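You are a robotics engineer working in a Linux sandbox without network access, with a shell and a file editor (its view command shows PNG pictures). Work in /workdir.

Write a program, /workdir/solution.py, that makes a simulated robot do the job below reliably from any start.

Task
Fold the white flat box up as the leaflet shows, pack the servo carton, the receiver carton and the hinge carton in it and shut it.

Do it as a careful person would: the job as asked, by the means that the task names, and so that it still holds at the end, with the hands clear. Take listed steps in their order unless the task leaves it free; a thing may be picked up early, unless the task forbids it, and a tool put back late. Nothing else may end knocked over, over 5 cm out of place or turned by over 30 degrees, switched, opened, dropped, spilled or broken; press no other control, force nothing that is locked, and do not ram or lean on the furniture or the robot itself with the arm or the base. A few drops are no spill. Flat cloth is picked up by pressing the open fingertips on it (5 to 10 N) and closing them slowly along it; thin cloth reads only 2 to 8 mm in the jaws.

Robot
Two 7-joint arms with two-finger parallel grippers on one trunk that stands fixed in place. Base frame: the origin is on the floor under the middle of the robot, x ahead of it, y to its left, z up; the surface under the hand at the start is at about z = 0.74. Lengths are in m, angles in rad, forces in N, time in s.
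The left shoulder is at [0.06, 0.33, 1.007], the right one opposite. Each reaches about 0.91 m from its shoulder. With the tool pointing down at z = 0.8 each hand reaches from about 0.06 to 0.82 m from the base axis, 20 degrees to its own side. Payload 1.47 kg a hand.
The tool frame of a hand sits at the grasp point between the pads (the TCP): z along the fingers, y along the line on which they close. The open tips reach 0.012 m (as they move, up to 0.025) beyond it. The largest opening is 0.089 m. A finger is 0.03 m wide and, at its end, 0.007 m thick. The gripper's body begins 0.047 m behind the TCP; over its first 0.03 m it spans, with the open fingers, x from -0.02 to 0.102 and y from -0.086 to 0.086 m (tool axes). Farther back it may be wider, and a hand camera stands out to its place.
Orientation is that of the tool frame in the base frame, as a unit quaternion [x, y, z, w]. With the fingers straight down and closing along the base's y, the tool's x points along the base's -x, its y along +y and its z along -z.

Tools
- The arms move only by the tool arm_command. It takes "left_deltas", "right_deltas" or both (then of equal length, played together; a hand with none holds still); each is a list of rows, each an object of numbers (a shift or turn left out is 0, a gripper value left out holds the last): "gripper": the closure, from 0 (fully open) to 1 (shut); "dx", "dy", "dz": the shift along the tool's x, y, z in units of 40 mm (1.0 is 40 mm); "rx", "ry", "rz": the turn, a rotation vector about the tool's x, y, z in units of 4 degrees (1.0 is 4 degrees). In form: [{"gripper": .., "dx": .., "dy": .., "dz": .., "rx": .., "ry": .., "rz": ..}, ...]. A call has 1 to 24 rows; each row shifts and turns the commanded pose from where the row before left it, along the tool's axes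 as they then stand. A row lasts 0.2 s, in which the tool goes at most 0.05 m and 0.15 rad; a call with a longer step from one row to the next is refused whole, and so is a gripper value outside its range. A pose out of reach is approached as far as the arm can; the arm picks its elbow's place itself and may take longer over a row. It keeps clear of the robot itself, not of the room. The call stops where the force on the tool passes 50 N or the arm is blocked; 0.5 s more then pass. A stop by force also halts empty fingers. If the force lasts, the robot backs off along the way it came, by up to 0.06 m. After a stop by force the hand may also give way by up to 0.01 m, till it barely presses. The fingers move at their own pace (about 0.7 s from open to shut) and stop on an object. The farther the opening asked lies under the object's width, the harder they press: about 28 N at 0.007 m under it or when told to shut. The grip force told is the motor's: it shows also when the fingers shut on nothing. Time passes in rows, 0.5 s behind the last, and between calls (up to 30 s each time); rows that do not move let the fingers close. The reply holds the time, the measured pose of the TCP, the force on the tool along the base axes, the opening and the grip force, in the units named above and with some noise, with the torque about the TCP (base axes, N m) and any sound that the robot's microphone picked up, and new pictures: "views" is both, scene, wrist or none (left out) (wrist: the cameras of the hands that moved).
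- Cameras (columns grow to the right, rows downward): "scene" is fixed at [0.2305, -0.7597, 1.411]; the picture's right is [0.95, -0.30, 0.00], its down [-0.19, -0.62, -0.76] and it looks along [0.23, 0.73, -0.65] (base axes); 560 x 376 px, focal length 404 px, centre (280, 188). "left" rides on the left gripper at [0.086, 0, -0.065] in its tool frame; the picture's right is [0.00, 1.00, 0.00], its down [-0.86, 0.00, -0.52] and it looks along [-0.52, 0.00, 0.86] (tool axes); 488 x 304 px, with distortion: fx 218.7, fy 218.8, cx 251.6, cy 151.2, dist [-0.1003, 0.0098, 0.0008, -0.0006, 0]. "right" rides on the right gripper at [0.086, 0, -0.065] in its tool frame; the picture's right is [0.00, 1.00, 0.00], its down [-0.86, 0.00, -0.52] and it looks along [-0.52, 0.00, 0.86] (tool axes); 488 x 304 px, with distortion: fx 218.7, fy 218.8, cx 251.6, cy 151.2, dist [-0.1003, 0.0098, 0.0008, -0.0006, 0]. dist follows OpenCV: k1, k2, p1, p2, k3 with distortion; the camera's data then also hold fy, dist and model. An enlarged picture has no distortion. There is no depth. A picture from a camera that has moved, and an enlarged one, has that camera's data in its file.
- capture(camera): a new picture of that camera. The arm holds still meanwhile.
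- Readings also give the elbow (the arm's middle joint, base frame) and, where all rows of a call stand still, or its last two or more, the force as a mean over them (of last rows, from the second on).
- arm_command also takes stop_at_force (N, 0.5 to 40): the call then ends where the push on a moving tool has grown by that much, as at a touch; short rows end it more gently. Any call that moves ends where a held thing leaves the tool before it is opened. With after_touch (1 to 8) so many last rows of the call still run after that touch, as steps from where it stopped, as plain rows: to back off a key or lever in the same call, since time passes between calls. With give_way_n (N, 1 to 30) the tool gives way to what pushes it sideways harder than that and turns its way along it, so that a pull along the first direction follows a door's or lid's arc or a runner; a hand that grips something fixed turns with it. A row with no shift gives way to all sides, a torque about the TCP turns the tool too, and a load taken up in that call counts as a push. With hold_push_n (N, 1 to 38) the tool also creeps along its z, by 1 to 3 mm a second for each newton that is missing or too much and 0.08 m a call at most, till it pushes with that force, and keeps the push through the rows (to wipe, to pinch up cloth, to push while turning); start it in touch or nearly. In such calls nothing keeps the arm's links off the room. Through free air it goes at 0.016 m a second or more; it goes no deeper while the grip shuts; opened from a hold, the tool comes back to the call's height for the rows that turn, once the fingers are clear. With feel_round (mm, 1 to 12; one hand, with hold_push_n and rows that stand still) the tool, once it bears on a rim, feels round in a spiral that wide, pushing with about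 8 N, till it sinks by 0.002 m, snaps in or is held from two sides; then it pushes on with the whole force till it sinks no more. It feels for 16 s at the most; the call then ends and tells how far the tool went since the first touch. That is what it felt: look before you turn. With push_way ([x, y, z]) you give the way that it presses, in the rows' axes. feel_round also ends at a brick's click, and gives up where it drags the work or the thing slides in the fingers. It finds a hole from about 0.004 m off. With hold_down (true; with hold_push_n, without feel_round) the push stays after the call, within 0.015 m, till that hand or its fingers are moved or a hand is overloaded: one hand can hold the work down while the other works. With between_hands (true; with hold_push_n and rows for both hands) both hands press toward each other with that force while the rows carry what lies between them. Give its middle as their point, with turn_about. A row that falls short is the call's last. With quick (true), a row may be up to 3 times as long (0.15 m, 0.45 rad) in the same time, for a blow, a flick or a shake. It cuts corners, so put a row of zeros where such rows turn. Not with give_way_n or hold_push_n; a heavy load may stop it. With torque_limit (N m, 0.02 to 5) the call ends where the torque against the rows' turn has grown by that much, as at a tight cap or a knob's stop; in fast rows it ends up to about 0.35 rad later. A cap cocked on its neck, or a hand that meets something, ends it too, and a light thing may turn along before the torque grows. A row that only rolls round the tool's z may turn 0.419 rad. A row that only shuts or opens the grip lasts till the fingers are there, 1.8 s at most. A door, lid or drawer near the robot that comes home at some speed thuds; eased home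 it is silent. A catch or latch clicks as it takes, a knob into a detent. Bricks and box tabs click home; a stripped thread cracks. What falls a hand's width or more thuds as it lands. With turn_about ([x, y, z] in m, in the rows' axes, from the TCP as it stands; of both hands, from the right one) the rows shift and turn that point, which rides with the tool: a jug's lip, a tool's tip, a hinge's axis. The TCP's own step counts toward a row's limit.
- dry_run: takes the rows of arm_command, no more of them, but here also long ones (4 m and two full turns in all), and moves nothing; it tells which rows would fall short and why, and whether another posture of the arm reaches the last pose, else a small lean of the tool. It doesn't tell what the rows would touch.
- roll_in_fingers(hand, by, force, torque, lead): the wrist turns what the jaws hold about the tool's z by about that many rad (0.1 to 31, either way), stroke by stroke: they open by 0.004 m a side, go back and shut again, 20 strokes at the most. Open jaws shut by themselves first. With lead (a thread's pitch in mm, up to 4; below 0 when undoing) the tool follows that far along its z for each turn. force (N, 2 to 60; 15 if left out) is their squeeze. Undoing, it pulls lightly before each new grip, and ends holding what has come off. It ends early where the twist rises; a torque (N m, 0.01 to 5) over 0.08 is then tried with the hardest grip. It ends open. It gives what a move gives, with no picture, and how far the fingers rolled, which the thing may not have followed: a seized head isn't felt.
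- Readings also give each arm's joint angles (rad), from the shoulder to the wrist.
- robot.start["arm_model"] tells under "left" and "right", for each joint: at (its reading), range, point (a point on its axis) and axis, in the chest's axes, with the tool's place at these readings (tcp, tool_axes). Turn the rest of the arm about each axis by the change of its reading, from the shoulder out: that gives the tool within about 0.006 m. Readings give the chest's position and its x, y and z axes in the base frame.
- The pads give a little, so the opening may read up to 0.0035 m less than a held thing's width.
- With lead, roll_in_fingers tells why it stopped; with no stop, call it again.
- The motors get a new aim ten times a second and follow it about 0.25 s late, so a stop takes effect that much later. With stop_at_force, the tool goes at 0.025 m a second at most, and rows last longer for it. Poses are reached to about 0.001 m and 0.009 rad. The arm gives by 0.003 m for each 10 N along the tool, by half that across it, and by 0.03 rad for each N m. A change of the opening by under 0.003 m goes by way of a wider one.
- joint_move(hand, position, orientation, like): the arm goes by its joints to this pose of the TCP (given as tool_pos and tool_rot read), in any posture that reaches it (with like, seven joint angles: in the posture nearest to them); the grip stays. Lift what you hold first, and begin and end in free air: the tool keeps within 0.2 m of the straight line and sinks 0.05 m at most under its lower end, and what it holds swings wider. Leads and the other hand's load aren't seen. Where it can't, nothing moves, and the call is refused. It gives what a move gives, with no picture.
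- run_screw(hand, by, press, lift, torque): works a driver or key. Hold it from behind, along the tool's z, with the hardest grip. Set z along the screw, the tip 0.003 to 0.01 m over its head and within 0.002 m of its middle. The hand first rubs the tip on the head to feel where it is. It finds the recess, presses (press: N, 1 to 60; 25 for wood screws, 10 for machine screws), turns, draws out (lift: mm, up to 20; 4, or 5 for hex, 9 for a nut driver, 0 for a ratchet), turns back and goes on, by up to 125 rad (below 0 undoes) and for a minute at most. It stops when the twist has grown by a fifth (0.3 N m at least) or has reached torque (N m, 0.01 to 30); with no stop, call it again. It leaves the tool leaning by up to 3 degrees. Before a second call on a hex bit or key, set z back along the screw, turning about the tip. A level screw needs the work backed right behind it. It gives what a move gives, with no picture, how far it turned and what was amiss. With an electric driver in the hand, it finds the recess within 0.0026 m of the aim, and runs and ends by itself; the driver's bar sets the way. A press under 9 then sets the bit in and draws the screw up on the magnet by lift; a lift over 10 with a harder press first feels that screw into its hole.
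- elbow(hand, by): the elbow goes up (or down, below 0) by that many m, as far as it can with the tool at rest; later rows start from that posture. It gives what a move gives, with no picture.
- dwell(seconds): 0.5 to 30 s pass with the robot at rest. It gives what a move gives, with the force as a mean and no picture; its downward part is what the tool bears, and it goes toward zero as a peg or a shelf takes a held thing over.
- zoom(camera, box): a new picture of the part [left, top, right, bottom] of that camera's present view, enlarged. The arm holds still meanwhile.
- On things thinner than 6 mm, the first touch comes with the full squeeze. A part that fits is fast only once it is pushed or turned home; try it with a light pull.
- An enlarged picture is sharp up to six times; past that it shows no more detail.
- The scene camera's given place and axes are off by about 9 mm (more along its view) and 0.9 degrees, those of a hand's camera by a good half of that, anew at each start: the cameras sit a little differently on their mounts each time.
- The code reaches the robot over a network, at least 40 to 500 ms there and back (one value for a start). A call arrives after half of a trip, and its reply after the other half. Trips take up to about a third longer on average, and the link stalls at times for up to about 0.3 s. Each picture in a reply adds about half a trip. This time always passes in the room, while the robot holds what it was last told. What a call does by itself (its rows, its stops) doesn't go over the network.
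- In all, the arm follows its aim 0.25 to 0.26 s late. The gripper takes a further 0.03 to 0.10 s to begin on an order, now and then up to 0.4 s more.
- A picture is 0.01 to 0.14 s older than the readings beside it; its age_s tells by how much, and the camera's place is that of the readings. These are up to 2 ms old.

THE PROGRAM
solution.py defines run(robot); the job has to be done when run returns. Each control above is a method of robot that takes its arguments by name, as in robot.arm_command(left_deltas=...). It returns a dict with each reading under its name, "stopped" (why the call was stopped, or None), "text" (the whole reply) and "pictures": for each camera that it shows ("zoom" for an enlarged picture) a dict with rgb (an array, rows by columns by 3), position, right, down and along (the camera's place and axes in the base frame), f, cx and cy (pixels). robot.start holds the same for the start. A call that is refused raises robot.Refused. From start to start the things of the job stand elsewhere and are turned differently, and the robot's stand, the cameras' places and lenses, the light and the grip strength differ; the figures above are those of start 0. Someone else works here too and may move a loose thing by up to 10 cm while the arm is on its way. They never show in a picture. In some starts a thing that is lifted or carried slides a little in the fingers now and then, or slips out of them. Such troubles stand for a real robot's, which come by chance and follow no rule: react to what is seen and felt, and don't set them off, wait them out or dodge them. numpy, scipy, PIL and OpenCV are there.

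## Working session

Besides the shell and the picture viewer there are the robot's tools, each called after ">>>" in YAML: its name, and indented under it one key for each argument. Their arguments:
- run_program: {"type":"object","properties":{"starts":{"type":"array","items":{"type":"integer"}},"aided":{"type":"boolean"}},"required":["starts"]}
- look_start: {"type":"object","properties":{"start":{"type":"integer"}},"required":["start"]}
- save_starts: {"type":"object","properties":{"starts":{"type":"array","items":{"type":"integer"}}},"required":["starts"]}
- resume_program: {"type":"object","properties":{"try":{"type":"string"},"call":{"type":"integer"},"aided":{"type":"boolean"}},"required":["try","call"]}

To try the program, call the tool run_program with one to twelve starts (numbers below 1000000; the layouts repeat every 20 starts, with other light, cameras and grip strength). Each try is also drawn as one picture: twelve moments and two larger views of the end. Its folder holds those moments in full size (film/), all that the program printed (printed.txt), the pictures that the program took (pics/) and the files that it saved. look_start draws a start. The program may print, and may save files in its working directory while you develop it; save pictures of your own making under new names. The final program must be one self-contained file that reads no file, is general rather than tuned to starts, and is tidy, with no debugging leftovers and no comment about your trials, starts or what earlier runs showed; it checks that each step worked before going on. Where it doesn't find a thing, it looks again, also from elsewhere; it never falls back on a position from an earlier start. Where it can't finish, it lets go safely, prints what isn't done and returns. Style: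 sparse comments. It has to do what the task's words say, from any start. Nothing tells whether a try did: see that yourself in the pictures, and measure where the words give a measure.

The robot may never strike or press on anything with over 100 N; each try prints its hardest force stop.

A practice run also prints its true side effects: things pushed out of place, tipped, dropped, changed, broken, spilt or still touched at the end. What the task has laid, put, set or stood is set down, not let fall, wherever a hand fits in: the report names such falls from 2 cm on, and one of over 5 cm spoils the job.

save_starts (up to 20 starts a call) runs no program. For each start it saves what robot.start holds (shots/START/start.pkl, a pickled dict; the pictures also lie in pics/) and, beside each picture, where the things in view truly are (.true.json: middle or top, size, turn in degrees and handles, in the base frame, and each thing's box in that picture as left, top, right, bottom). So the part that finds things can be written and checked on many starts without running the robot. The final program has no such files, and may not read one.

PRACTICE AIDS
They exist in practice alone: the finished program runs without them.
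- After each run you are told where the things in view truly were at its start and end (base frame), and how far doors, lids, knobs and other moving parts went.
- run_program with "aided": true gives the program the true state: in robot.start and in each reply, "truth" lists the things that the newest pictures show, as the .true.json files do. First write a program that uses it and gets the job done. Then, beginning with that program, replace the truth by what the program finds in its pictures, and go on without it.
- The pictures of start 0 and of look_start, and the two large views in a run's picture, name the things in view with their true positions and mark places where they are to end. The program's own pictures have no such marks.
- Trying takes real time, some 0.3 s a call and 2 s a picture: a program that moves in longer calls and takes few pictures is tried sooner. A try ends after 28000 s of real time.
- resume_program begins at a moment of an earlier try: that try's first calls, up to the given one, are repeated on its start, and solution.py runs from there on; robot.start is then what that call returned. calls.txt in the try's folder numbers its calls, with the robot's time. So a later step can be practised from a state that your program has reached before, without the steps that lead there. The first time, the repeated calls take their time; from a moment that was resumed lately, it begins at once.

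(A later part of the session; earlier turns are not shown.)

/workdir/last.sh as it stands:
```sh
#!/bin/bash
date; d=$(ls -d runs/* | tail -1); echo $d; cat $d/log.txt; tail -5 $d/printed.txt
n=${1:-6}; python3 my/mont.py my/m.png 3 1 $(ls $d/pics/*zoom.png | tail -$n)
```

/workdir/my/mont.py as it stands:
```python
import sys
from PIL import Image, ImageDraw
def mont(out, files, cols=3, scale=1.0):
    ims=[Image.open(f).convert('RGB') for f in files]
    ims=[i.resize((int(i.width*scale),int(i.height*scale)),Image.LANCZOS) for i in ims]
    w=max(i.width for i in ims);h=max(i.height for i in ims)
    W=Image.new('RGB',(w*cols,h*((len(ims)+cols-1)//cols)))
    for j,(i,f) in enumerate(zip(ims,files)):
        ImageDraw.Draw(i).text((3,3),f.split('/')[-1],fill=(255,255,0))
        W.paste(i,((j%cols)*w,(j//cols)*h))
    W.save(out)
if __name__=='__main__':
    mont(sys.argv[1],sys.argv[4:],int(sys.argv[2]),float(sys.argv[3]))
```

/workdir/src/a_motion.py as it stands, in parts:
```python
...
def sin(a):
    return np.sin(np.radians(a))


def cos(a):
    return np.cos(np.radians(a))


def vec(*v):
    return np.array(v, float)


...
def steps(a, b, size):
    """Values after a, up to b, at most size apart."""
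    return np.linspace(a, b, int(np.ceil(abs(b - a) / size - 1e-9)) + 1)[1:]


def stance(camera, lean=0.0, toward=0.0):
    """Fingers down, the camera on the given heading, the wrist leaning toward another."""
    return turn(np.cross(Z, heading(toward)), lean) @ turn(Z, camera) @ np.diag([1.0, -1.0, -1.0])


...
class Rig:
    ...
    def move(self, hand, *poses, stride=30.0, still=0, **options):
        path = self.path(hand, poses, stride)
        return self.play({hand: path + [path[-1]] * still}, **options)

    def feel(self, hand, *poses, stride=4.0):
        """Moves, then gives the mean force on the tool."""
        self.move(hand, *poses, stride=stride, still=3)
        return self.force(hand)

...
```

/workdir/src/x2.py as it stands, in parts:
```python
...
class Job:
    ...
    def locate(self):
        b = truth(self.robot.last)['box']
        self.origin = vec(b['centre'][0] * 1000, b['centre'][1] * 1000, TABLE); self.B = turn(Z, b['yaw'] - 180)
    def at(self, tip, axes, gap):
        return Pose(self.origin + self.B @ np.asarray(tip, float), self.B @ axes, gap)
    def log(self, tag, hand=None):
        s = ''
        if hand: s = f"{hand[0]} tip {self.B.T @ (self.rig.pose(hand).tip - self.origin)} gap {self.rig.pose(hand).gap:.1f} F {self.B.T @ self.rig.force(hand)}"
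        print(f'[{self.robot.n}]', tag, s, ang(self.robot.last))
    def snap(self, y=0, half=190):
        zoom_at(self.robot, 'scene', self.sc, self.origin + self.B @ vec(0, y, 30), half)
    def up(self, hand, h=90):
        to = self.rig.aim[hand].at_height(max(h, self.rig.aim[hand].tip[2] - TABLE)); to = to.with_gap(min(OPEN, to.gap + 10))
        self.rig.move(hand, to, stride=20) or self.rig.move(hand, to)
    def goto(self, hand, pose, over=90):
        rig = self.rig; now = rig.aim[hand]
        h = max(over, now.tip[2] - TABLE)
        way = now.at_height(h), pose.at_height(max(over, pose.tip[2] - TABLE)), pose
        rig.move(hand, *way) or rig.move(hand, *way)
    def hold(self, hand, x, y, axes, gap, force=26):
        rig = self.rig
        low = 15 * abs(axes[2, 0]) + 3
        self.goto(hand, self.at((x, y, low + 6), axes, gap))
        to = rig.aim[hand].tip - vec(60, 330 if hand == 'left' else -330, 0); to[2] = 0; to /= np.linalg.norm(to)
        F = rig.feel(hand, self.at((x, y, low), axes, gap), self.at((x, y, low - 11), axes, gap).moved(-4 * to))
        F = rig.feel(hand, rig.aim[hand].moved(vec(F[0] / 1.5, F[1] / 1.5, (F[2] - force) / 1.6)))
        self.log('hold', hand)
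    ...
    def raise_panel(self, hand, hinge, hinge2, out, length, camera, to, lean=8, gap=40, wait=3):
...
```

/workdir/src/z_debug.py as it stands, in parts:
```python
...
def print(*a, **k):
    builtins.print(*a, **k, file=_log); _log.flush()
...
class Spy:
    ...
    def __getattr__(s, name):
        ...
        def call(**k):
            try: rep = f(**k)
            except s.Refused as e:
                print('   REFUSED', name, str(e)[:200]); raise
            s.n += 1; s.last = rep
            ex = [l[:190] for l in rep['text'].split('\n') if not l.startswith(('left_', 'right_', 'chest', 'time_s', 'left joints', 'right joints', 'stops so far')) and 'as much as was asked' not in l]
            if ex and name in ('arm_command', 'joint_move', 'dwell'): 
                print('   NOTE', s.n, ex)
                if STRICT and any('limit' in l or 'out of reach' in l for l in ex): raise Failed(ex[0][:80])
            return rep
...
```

>>> resume_program:
  try: "024_start3"
  call: 108
  aided: true

```text
start 3: the program ran to its end; ended at 286 s after 11 calls; force stops 0; side effects: none; picture: runs/026_start3/film.png
truly, at the start (base frame, m): white flat box middle [0.496, -0.049, 0.741], turned 178.0 degrees; servo carton middle [0.454, 0.197, 0.75], turned -156.0 degrees; white flat box inside top [0.496, -0.051, 0.743], turned 178.0 degrees; receiver carton middle [0.362, 0.263, 0.749], turned -24.0 degrees; hinge carton middle [0.672, 0.241, 0.749], turned -6.0 degrees; aileron servo middle [0.427, 0.355, 0.756], turned -82.0 degrees; wing rib middle [0.583, 0.332, 0.761], turned -90.0 degrees; wing rib middle [0.587, 0.304, 0.761], turned -90.0 degrees; wing rib middle [0.591, 0.36, 0.761], turned -90.0 degrees; wing rib middle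 [0.585, 0.388, 0.761], turned -90.0 degrees; wing rib middle [0.59, 0.416, 0.761], turned -90.0 degrees; white flat box right side middle [0.373, -0.045, 0.741], turned to 0.0 degrees (shut 90.0, open 0.0); root brace middle [0.447, 0.465, 0.752], turned -90.0 degrees; wing rib middle [0.582, 0.444, 0.761], turned -90.0 degrees; white flat box back wall middle [0.493, -0.158, 0.741], turned to -0.0 degrees (shut 90.0, open 0.0); servo mount middle [0.391, 0.465, 0.755], turned -90.0 degrees
truly, at the end (base frame, m): white flat box middle [0.513, -0.042, 0.742], turned 173.0 degrees; servo carton middle [0.454, 0.197, 0.75], turned -156.0 degrees; white flat box inside top [0.513, -0.044, 0.743], turned 173.0 degrees; receiver carton middle [0.362, 0.263, 0.749], turned -24.0 degrees; hinge carton middle [0.672, 0.241, 0.749], turned -6.0 degrees; white flat box wall top middle [0.522, 0.036, 0.795], turned to 88.1 degrees (shut 90.0, open 0.0); white flat box inner wall middle [0.522, 0.032, 0.769], turned to 91.1 degrees (shut 90.0, open 0.0); white flat box front wall middle [0.523, 0.039, 0.768], turned to 89.5 degrees (shut 90.0, open 0.0); white flat box right front ear middle [0.455, 0.044, 0.768], turned to 89.6 degrees (shut 90.0, open 0.0); white flat box right side middle [0.417, -0.031, 0.768], turned to 89.2 degrees (shut 90.0, open 0.0); white flat box left side middle [0.609, -0.053, 0.768], turned to 89.2 degrees (shut 90.0, open 0.0); white flat box right back ear middle [0.436, -0.117, 0.769], turned to 79.2 degrees (shut 90.0, open 0.0); white flat box left back ear middle [0.571, -0.134, 0.769], turned to 76.6 degrees (shut 90.0, open 0.0); white flat box lid middle [0.488, -0.252, 0.741], turned to 0.1 degrees (shut 90.0, open 0.0); white flat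 box back wall middle [0.5, -0.149, 0.742], turned to -0.2 degrees (shut 90.0, open 0.0); white flat box right lid wing middle [0.376, -0.242, 0.742], turned to 0.0 degrees (shut 90.0, open 0.0)
truly, parts that move: white flat box right side turns from 90 (shut) to 0 (open) degrees: 0 at the start, 0 to 89.2 on the way, 89.2 at the end; white flat box back wall turns from 90 (shut) to 0 (open) degrees: -0 at the start, -0.2 to -0 on the way, -0.2 at the end; white flat box wall top turns from 90 (shut) to 0 (open) degrees: 82 at the start, 82 to 89.3 on the way, 88.1 at the end; white flat box inner wall turns from 90 (shut) to 0 (open) degrees: 97.1 at the start, 91.1 to 97.1 on the way, 91.1 at the end; white flat box front wall turns from 90 (shut) to 0 (open) degrees: 89.5 at the start, 89.5 to 90.5 on the way, 89.5 at the end; white flat box right back ear turns from 90 (shut) to 0 (open) degrees: 79.2 at the start, 79.2 to 79.2 on the way, 79.2 at the end; white flat box left front ear turns from 90 (shut) to 0 (open) degrees: 89.6 at the start, 89.6 to 90.1 on the way, 89.6 at the end; white flat box right front ear turns from 90 (shut) to 0 (open) degrees: 89.6 at the start, 89.6 to 90.1 on the way, 89.6 at the end
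```

```bash
cd /workdir && ./last.sh 1 | cut -c1-260
```

```text
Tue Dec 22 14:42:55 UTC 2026
runs/026_start3
[5] z 46 l tip [-0.1 78.9 56.3] gap 0.0 F [-2.9  0.9 14.6] fw=90 iw=97 lbe=77 lfe=90 ls=89 rbe=79 rfe=90 rs=89 wt=82 box [0.517, -0.044, 0.741] -7.0 tilt 0
[6] z 39 l tip [-0.1 78.8 56. ] gap 0.0 F [-5.9  2.5 25.4] fw=90 iw=95 lbe=77 lfe=90 ls=89 rbe=79 rfe=90 rs=89 wt=84 box [0.517, -0.044, 0.741] -7.0 tilt 0
[7] z 35 l tip [-0.  78.5 55.7] gap 0.0 F [-6.4  3.4 31.6] fw=90 iw=94 lbe=77 lfe=90 ls=89 rbe=79 rfe=90 rs=89 wt=86 box [0.517, -0.044, 0.741] -7.0 tilt 0
[8] z 32 l tip [-0.  78.5 55.6] gap 0.0 F [-6.6  3.4 34.6] fw=90 iw=93 lbe=77 lfe=90 ls=89 rbe=79 rfe=90 rs=89 wt=88 box [0.517, -0.044, 0.741] -7.0 tilt 0
[9] z 29 l tip [ 0.1 78.5 55.4] gap 0.0 F [-5.6  3.  37.9] fw=90 iw=92 lbe=77 lfe=90 ls=89 rbe=79 rfe=90 rs=89 wt=89 box [0.517, -0.044, 0.741] -7.0 tilt 0
[10] z 27 l tip [ 0.2 78.3 55.4] gap 0.0 F [-7.4  3.7 41.3] fw=90 iw=91 lbe=77 lfe=90 ls=89 rbe=79 rfe=90 rs=89 wt=89 box [0.517, -0.044, 0.741] -7.0 tilt 0
time_s: 284.0
left_tool_pos: [0.5261, 0.0342, 0.8197]
left_tool_rot: [0.75, 0.661, 0.003, 0.016]
left_wrist_force: [-6.7, 5.7, 42.2]
left_mean force: [-6.91, 4.58, 41.35]
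left_moment: [0.07, 0.16, -0.01]
left_finger_gap: 0.0
left_gripper_force: 21.9
left_joint angles: [0.749, 0.447, -0.199, 1.915, 0.127, 0.763, 1.923]
left_elbow: [0.1939, 0.2201, 1.2504]
right_tool_pos: [0.4425, -0.2368, 0.9536]
right_tool_rot: [-0.664, 0.748, -0.001, 0.0]
right_wrist_force: [-0.2, 0.4, -0.1]
right_mean force: [-0.26, -0.09, 0.02]
right_moment: [0.0, 0.0, -0.03]
right_finger_gap: 0.0881
right_gripper_force: 0.0
right_joint angles: [-0.508, -0.309, 0.695, 2.325, 0.222, 1.068, 1.745]
right_elbow: [0.0323, -0.2763, 1.2997]
left joints allow a turn about the tool's z of: [5.76, -1.745]
chest position: [-0.0008, 0.0001, 1.0071]
chest axes: [[1.0, 0.0, 0.0009], [0.0, 1.0, -0.0001], [-0.0009, 0.0001, 1.0]]
[11] end  fw=90 iw=91 lbe=77 lfe=90 ls=89 rbe=79 rfe=90 rs=89 wt=88 box [0.513, -0.042, 0.742] -7.0 tilt 0
{'name': 'white flat box', 'centre': [0.513, -0.042, 0.742], 'size': [0.193, 0.163, 0.003], 'yaw': 173.0, 'tilt': 0, 'foot_top_z': [0.74, 0.743]}
{'name': 'white flat box inside', 'top': [0.513, -0.044, 0.743], 'size': [0.166, 0.126], 'yaw': 173.0}
{'name': 'white flat box wall top', 'centre': [0.522, 0.036, 0.795], 'moves': 'turns', 'axis': [0.99, -0.12, 0.0], 'pivot': [0.523, 0.04, 0.794], 'now': 88.1, 'shut_open': [90.0, 0.0]}
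{'name': 'white flat box inner wall', 'centre': [0.522, 0.032, 0.769], 'handles': [[0.522, 0.032, 0.751]], 'moves': 'turns', 'axis': [0.99, -0.12, 0.0], 'pivot': [0.522, 0.033, 0.795], 'now': 91.1, 'shut_open': [90.0, 0.0]}
{'name': 'white flat box front wall', 'centre': [0.523, 0.039, 0.768], 'moves': 'turns', 'axis': [0.99, -0.12, 0.0], 'pivot': [0.523, 0.039, 0.741], 'now': 89.5, 'shut_open': [90.0, 0.0]}
{'name': 'white flat box back wall', 'centre': [0.5, -0.149, 0.742], 'moves': 'turns', 'axis': [-0.99, 0.12, 0.0], 'pivot': [0.504, -0.123, 0.742], 'now': -0.2, 'shut_open': [90.0, 0.0]}
```

```bash
cd /workdir
python3 - <<'EOF'
d=open('/workdir/src/z_debug.py').read()
d=d.replace("if not l.startswith((","if 'click' in l or 'sound' in l or not l.startswith((")
open('/workdir/src/z_debug.py','w').write(d)
EOF
cat > src/r7.py <<'EOF'
def run(robot):
    j = Job(robot); rig = j.rig; H = 'right'
    j.snap(-200, 150); j.locate()
    j.goto('right', j.at((-120, -300, 120), stance(-90), 40))
    j.hold('left', 0, -186, stance(90, 28, 90), 50)
    j.snap(-230, 120)
    j.locate(); j.raise_panel(H, (-92.6, -205), (-92.6, -250), 180, 45, -90, 156)
    j.locate(); j.raise_panel(H, (92.6, -205), (92.6, -250), 0, 45, -90, 156)
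    j.goto(H, j.at((0, -340, 90), stance(0), 40))
    j.locate(); j.raise_panel(H, (0, -287.4), (0, -287.4), -90, 44, 0, 108, wait=0)
    j.up('left'); j.up(H); j.locate()
    j.hold('left', 0, 10, stance(90, 22, 90), 70); j.locate()
    def grip(a, gap, s=22):
        axes = stance(0, 28 - a * 0.62, -90)
        return j.at(vec(0, -81.7 - 205.7 * cos(a), 1.5 + 205.7 * sin(a)) - s * axes[:, 2], axes, gap)
    j.goto(H, grip(0, 40, 70))
    rig.move(H, grip(0, 40)); rig.feel(H, grip(0, 0)); j.log('grip', H)
    for a0, a1 in ((0, 20), (20, 50), (50, 70)):
        rig.feel(H, *[grip(a, 0) for a in steps(a0, a1, 4)], stride=15); j.log('carried', H)
    rig.feel(H, *[grip(a, 0) for a in steps(70, 35, 6)], stride=25); j.log('eased', H)
    rig.feel(H, grip(35, 50)); rig.move(H, grip(35, 50, 80)); j.log('open', H)
    j.up('left'); j.snap(-150, 200); j.log('end')
    print(rig.reply['left_joint angles'], rig.reply['right_joint angles'])
EOF
cat src/a_motion.py src/z_debug.py src/x2.py src/r7.py > solution.py
```

```text
(no output)
```

>>> resume_program:
  try: "026_start3"
  call: 119
  aided: true

```text
start 3: the program crashed; ended at 407 s after 47 calls; force stops 1, the hardest at 50 N; side effects: parcel is still touched; parcel flap is still touched; picture: runs/027_start3/film.png
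truly, at the start (base frame, m): white flat box middle [0.496, -0.049, 0.741], turned 178.0 degrees; servo carton middle [0.454, 0.197, 0.75], turned -156.0 degrees; white flat box inside top [0.496, -0.051, 0.743], turned 178.0 degrees; receiver carton middle [0.362, 0.263, 0.749], turned -24.0 degrees; hinge carton middle [0.672, 0.241, 0.749], turned -6.0 degrees; aileron servo middle [0.427, 0.355, 0.756], turned -82.0 degrees; wing rib middle [0.583, 0.332, 0.761], turned -90.0 degrees; wing rib middle [0.587, 0.304, 0.761], turned -90.0 degrees; wing rib middle [0.591, 0.36, 0.761], turned -90.0 degrees; wing rib middle [0.585, 0.388, 0.761], turned -90.0 degrees; wing rib middle [0.59, 0.416, 0.761], turned -90.0 degrees; white flat box right side middle [0.373, -0.045, 0.741], turned to 0.0 degrees (shut 90.0, open 0.0); root brace middle [0.447, 0.465, 0.752], turned -90.0 degrees; wing rib middle [0.582, 0.444, 0.761], turned -90.0 degrees; white flat box back wall middle [0.493, -0.158, 0.741], turned to -0.0 degrees (shut 90.0, open 0.0); servo mount middle [0.391, 0.465, 0.755], turned -90.0 degrees
truly, at the end (base frame, m): white flat box middle [0.518, -0.035, 0.741], turned 173.0 degrees; servo carton middle [0.454, 0.197, 0.75], turned -156.0 degrees; white flat box inside top [0.518, -0.037, 0.743], turned 173.0 degrees; receiver carton middle [0.362, 0.263, 0.749], turned -24.0 degrees; hinge carton middle [0.672, 0.241, 0.749], turned -6.0 degrees; white flat box lid flap middle [0.481, -0.331, 0.762], turned to 61.6 degrees (shut 90.0, open 0.0); white flat box inner wall middle [0.527, 0.039, 0.769], turned to 91.4 degrees (shut 90.0, open 0.0); white flat box front wall middle [0.528, 0.046, 0.768], turned to 89.5 degrees (shut 90.0, open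 0.0); white flat box wall top middle [0.528, 0.043, 0.795], turned to 87.8 degrees (shut 90.0, open 0.0); white flat box right front ear middle [0.461, 0.051, 0.768], turned to 89.6 degrees (shut 90.0, open 0.0); white flat box left side middle [0.614, -0.047, 0.768], turned to 89.1 degrees (shut 90.0, open 0.0); white flat box right side middle [0.422, -0.023, 0.768], turned to 89.1 degrees (shut 90.0, open 0.0); white flat box lid middle [0.492, -0.244, 0.742], turned to 0.2 degrees (shut 90.0, open 0.0); white flat box left back ear middle [0.575, -0.128, 0.768], turned to 76.5 degrees (shut 90.0, open 0.0); white flat box right back ear middle [0.44, -0.109, 0.768], turned to 79.0 degrees (shut 90.0, open 0.0); white flat box back wall middle [0.505, -0.142, 0.741], turned to 0.0 degrees (shut 90.0, open 0.0)
truly, parts that move: white flat box right side turns from 90 (shut) to 0 (open) degrees: 0 at the start, 0 to 89.2 on the way, 89.1 at the end; white flat box back wall turns from 90 (shut) to 0 (open) degrees: -0 at the start, -0.2 to -0 on the way, 0 at the end; white flat box wall top turns from 90 (shut) to 0 (open) degrees: 82 at the start, 82 to 89.3 on the way, 87.8 at the end; white flat box inner wall turns from 90 (shut) to 0 (open) degrees: 97.1 at the start, 91.1 to 97.1 on the way, 91.4 at the end; white flat box front wall turns from 90 (shut) to 0 (open) degrees: 89.5 at the start, 89.5 to 90.5 on the way, 89.5 at the end; white flat box right back ear turns from 90 (shut) to 0 (open) degrees: 79.2 at the start, 79 to 79.2 on the way, 79 at the end; white flat box left front ear turns from 90 (shut) to 0 (open) degrees: 89.6 at the start, 89.6 to 90.1 on the way, 89.6 at the end; white flat box right front ear turns from 90 (shut) to 0 (open)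 degrees: 89.6 at the start, 89.6 to 90.1 on the way, 89.6 at the end
Traceback (most recent call last):
  File "solution.py", line 294, in run
    rig.move(H, grip(0, 40)); rig.feel(H, grip(0, 0)); j.log('grip', H)
                              ~~~~~~~~^^^^^^^^^^^^^^^
  File "solution.py", line 188, in _feel2
    F = _feel(self, hand, *a, **k)
  File "solution.py", line 144, in feel
    self.move(hand, *poses, stride=stride, still=3)
    ~~~~~~~~~^^^^^^^^^^^^^^^^^^^^^^^^^^^^^^^^^^^^^^
  File "solution.py", line 140, in move
    return self.play({hand: path + [path[-1]] * still}, **options)
           ~~~~~~~~~^^^^^^^^^^^^^^^^^^^^^^^^^^^^^^^^^^^^^^^^^^^^^^
  File "solution.py", line 120, in play
    self.reply = self.robot.arm_command(**rows, **options)
                 ~~~~~~~~~~~~~~~~~~~~~~^^^^^^^^^^^^^^^^^^^
  File "solution.py", line 177, in call
    if STRICT and any('limit' in l or 'out of reach' in l for l in ex): raise Failed(ex[0][:80])
                                                                        ^^^^^^^^^^^^^^^^^^^^^^^^
<run_path>.Failed: stopped in row 1 (left hand): the force on the tool passed its limit at 50 N (th
```

```bash
cd /workdir && ./last.sh 1 | sed -E 's/ (fw|iw|lfe|rfe|wt|ls|rs|lbe|rbe)=[0-9]+//g'
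```

```text
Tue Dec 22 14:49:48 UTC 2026
runs/027_start3
[6] hold l tip [   1.4 -186.2    9.5] gap 52.3 F [-4.7  4.9 23.4] box [0.513, -0.042, 0.742] -7.0 tilt 0
[10] down r tip [-125.6 -203.3    3.3] gap 39.6 F [-0.3 -2.   4.1] box [0.513, -0.042, 0.742] -7.0 tilt 0
[11] pushed r tip [-111.3 -202.9    3. ] gap 42.1 F [-12.   -1.9  12. ] box [0.516, -0.043, 0.741] -7.0 tilt 0
[12] lifted r tip [ -90.8 -204.2   32. ] gap 39.4 F [0.1 0.2 0.1] box [0.517, -0.043, 0.742] -6.0 tilt 0
[13] released r tip [-124.8 -204.4   11.1] gap 39.4 F [-0.5  0.3  0.6] box [0.517, -0.043, 0.742] -6.0 tilt 0
[14] 75 r tip [ -83.1 -204.    33.8] gap 39.4 F [-0.1  0.2 -0.3] box [0.517, -0.043, 0.742] -6.0 tilt 0
[16] over r tip [ -43.7 -249.2   19.2] gap 39.4 F [0. 0. 0.] box [0.517, -0.043, 0.742] -6.0 tilt 0
[18] back r tip [ -91.8 -248.9   33. ] gap 39.4 F [-0.4  0.7 -0.5] box [0.517, -0.043, 0.742] -6.0 tilt 0
[21] down r tip [ 125.5 -204.5    2.9] gap 40.0 F [ 0.1 -0.   4. ] box [0.517, -0.043, 0.741] -6.0 tilt 0
[22] pushed r tip [ 112.8 -205.1    3.5] gap 41.7 F [11.   0.3  2.4] box [0.517, -0.044, 0.742] -7.0 tilt 0
[23] lifted r tip [  97.5 -206.    33.8] gap 42.0 F [11.  -1.2  4.6] llw=43 box [0.515, -0.044, 0.742] -7.0 tilt 0
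[24] released r tip [ 122.7 -205.4    9.5] gap 39.3 F [ 0.2 -0.1 -0.4] llw=18 box [0.515, -0.044, 0.742] -7.0 tilt 0
[25] 75 r tip [  84.3 -205.4   34.5] gap 41.0 F [ 3.8 -0.9  0.9] llw=73 box [0.515, -0.044, 0.742] -7.0 tilt 0
[27] over r tip [  42.5 -250.1   20.8] gap 40.2 F [ 2.2 -1.5  2.9] llw=152 box [0.515, -0.044, 0.742] -7.0 tilt 0
[29] back r tip [  90.2 -250.    31.7] gap 39.4 F [ 0.5  0.1 -0.9] llw=88 box [0.515, -0.044, 0.742] -7.0 tilt 0
[33] down r tip [  -1.2 -318.5    3.1] gap 39.8 F [-1.9 -0.9  5.4] llw=88 box [0.515, -0.044, 0.742] -7.0 tilt 0
[34] pushed r tip [   0.4 -308.1    3.3] gap 42.2 F [  0.1 -14.3   4.5] llw=88 box [0.516, -0.042, 0.742] -7.0 tilt 0
[35] lifted r tip [   0.4 -293.2   34.1] gap 43.3 F [ -2.1 -16.3  10.6] llw=88 lf=44 box [0.518, -0.04, 0.742] -7.0 tilt 0
[36] released r tip [  -2.2 -316.1   10.9] gap 40.2 F [-0.5  0.6 -0.3] llw=88 lf=19 box [0.518, -0.04, 0.742] -7.0 tilt 0
[37] 75 r tip [  -1.  -278.    33.5] gap 40.6 F [ 0.7 -3.  -0.2] llw=88 lf=75 box [0.518, -0.04, 0.742] -7.0 tilt 0
[38] over r tip [  -1.5 -259.8   36. ] gap 40.6 F [-0.4 -3.4  0.6] llw=88 lf=104 box [0.518, -0.04, 0.742] -7.0 tilt 0
[39] back r tip [  -1.2 -285.1   31.7] gap 39.9 F [ 0.2 -0.7  0.1] llw=88 lf=66 box [0.518, -0.04, 0.742] -7.0 tilt 0
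[44] hold l tip [1.5 9.2 7.8] gap 74.0 F [-3.5  1.7 24.7] lf=54 box [0.518, -0.034, 0.741] -7.0 tilt 0
   NOTE 47 ['stopped in row 1 (left hand): the force on the tool passed its limit at 50 N (the readings are from after the stop); the commanded pose is now the measured one']
                 ~~~~~~~~~~~~~~~~~~~~~~^^^^^^^^^^^^^^^^^^^
  File "solution.py", line 177, in call
    if STRICT and any('limit' in l or 'out of reach' in l for l in ex): raise Failed(ex[0][:80])
                                                                        ^^^^^^^^^^^^^^^^^^^^^^^^
<run_path>.Failed: stopped in row 1 (left hand): the force on the tool passed its limit at 50 N (th
```

```bash
cd /workdir; ls; cat src/a_motion.py
```

```text
__pycache__
last.sh
my
pics
runs
shots
solution.py
src
start0
"""Folds a flat mailer box, packs three cartons into it and shuts it.

Lengths are in mm, angles in degrees, forces in N. The box frame lies on the table under the
middle of the box's floor: y points to the front wall, x to the side that is far from the robot.
"""
import cv2
import numpy as np
from scipy.optimize import least_squares
from scipy.spatial.transform import Rotation

HANDS = ("left", "right")
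X, Y, Z = np.eye(3)
OPEN = 88.6
TABLE = 740.0


class Failed(Exception):
    pass


def sin(a):
    return np.sin(np.radians(a))


def cos(a):
    return np.cos(np.radians(a))


def vec(*v):
    return np.array(v, float)


def turn(axis, angle):
    return Rotation.from_rotvec(np.radians(angle) * np.asarray(axis, float)).as_matrix()


def heading(angle):
    return vec(cos(angle), sin(angle), 0)


def steps(a, b, size):
    """Values after a, up to b, at most size apart."""
    return np.linspace(a, b, int(np.ceil(abs(b - a) / size - 1e-9)) + 1)[1:]


def stance(camera, lean=0.0, toward=0.0):
    """Fingers down, the camera on the given heading, the wrist leaning toward another."""
    return turn(np.cross(Z, heading(toward)), lean) @ turn(Z, camera) @ np.diag([1.0, -1.0, -1.0])


def tip_reach(gap):
    """How far the fingertips stand beyond the TCP; the fingers swing on 55 mm links."""
    return np.sqrt(55.0 ** 2 - (gap / 2 - 9) ** 2) - 29.95


class Pose:
    """A hand's place, given by the point midway between its fingertips."""

    def __init__(self, tip, axes, gap):
        self.tip, self.axes, self.gap = np.array(tip, float), axes, gap

    @property
    def tcp(self):
        return self.tip - tip_reach(self.gap) * self.axes[:, 2]

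    def moved(self, by):
        return Pose(self.tip + by, self.axes, self.gap)

    def at_height(self, z):
        return self.moved(Z * (TABLE + z - self.tip[2]))

    def with_gap(self, gap):
        return Pose(self.tip, self.axes, gap)

    def toward(self, other, stride, swing=7.0):
        spin = Rotation.from_matrix(self.axes.T @ other.axes).as_rotvec()
        way = max(np.linalg.norm(other.tip - self.tip), np.linalg.norm(other.tcp - self.tcp))
        n = max(1, int(np.ceil(max(way / stride, np.degrees(np.linalg.norm(spin)) / swing) - 1e-6)))
        return [Pose(self.tip + (other.tip - self.tip) * k / n,
                     self.axes @ Rotation.from_rotvec(spin * k / n).as_matrix(), other.gap)
                for k in range(1, n + 1)]


class Rig:
    """Moves the hands by absolute poses."""

    def __init__(self, robot):
        self.robot = robot
        self.reply = robot.start
        self.aim = {hand: self.pose(hand) for hand in HANDS}

    def pose(self, hand):
        axes = Rotation.from_quat(self.reply[hand + "_tool_rot"]).as_matrix()
        gap = float(np.clip(1000 * self.reply[hand + "_finger_gap"], 0, OPEN))
        return Pose(1000 * vec(*self.reply[hand + "_tool_pos"]) + tip_reach(gap) * axes[:, 2], axes, gap)

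    def force(self, hand):
        return vec(*self.reply.get(hand + "_mean force", self.reply[hand + "_wrist_force"]))

    def rows(self, hand, poses):
        rows, last = [], self.aim[hand]
        for pose in poses:
            shift = last.axes.T @ (pose.tcp - last.tcp) / 40
            spin = Rotation.from_matrix(last.axes.T @ pose.axes).as_rotvec(degrees=True) / 4
            row = dict(zip(("dx", "dy", "dz", "rx", "ry", "rz"), np.r_[shift, spin].round(7).tolist()))
            if pose.gap != last.gap:
                row["gripper"] = float(np.clip(1 - pose.gap / OPEN, 0, 1))
            rows.append(row)
            last = pose
        return rows

    def play(self, paths, **options):
        """Plays one pose a row. False if a call was stopped or fell short."""
        n = max(map(len, paths.values()))
        paths = {hand: path + [path[-1]] * (n - len(path)) for hand, path in paths.items()}
        size = int(np.ceil(n / np.ceil(n / 24)))
        for first in range(0, n, size):
            part = {hand: path[first:first + size] for hand, path in paths.items()}
            rows = {hand + "_deltas": self.rows(hand, poses) for hand, poses in part.items()}
            self.reply = self.robot.arm_command(**rows, **options)
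            whole = True
            for hand, poses in part.items():
                self.aim[hand] = poses[-1]
                if self.reply["stopped"] or hand + " hand out of reach" in self.reply["text"]:
                    now, gap = self.pose(hand), poses[-1].gap
                    self.aim[hand] = Pose(now.tcp + tip_reach(gap) * now.axes[:, 2], now.axes, gap)
                    whole = False
            if not whole:
                return False
        return True

    def path(self, hand, poses, stride):
        path = [self.aim[hand]]
        for pose in poses:
            path += path[-1].toward(pose, stride)
        return path[1:]

    def move(self, hand, *poses, stride=30.0, still=0, **options):
        path = self.path(hand, poses, stride)
        return self.play({hand: path + [path[-1]] * still}, **options)

    def feel(self, hand, *poses, stride=4.0):
        """Moves, then gives the mean force on the tool."""
        self.move(hand, *poses, stride=stride, still=3)
        return self.force(hand)

    def jump(self, hand, pose, like):
        self.reply = self.robot.joint_move(hand=hand, position=(pose.tcp / 1000).tolist(), like=list(map(float, like)),
                                           orientation=Rotation.from_matrix(pose.axes).as_quat().tolist())
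        self.aim[hand] = pose
```

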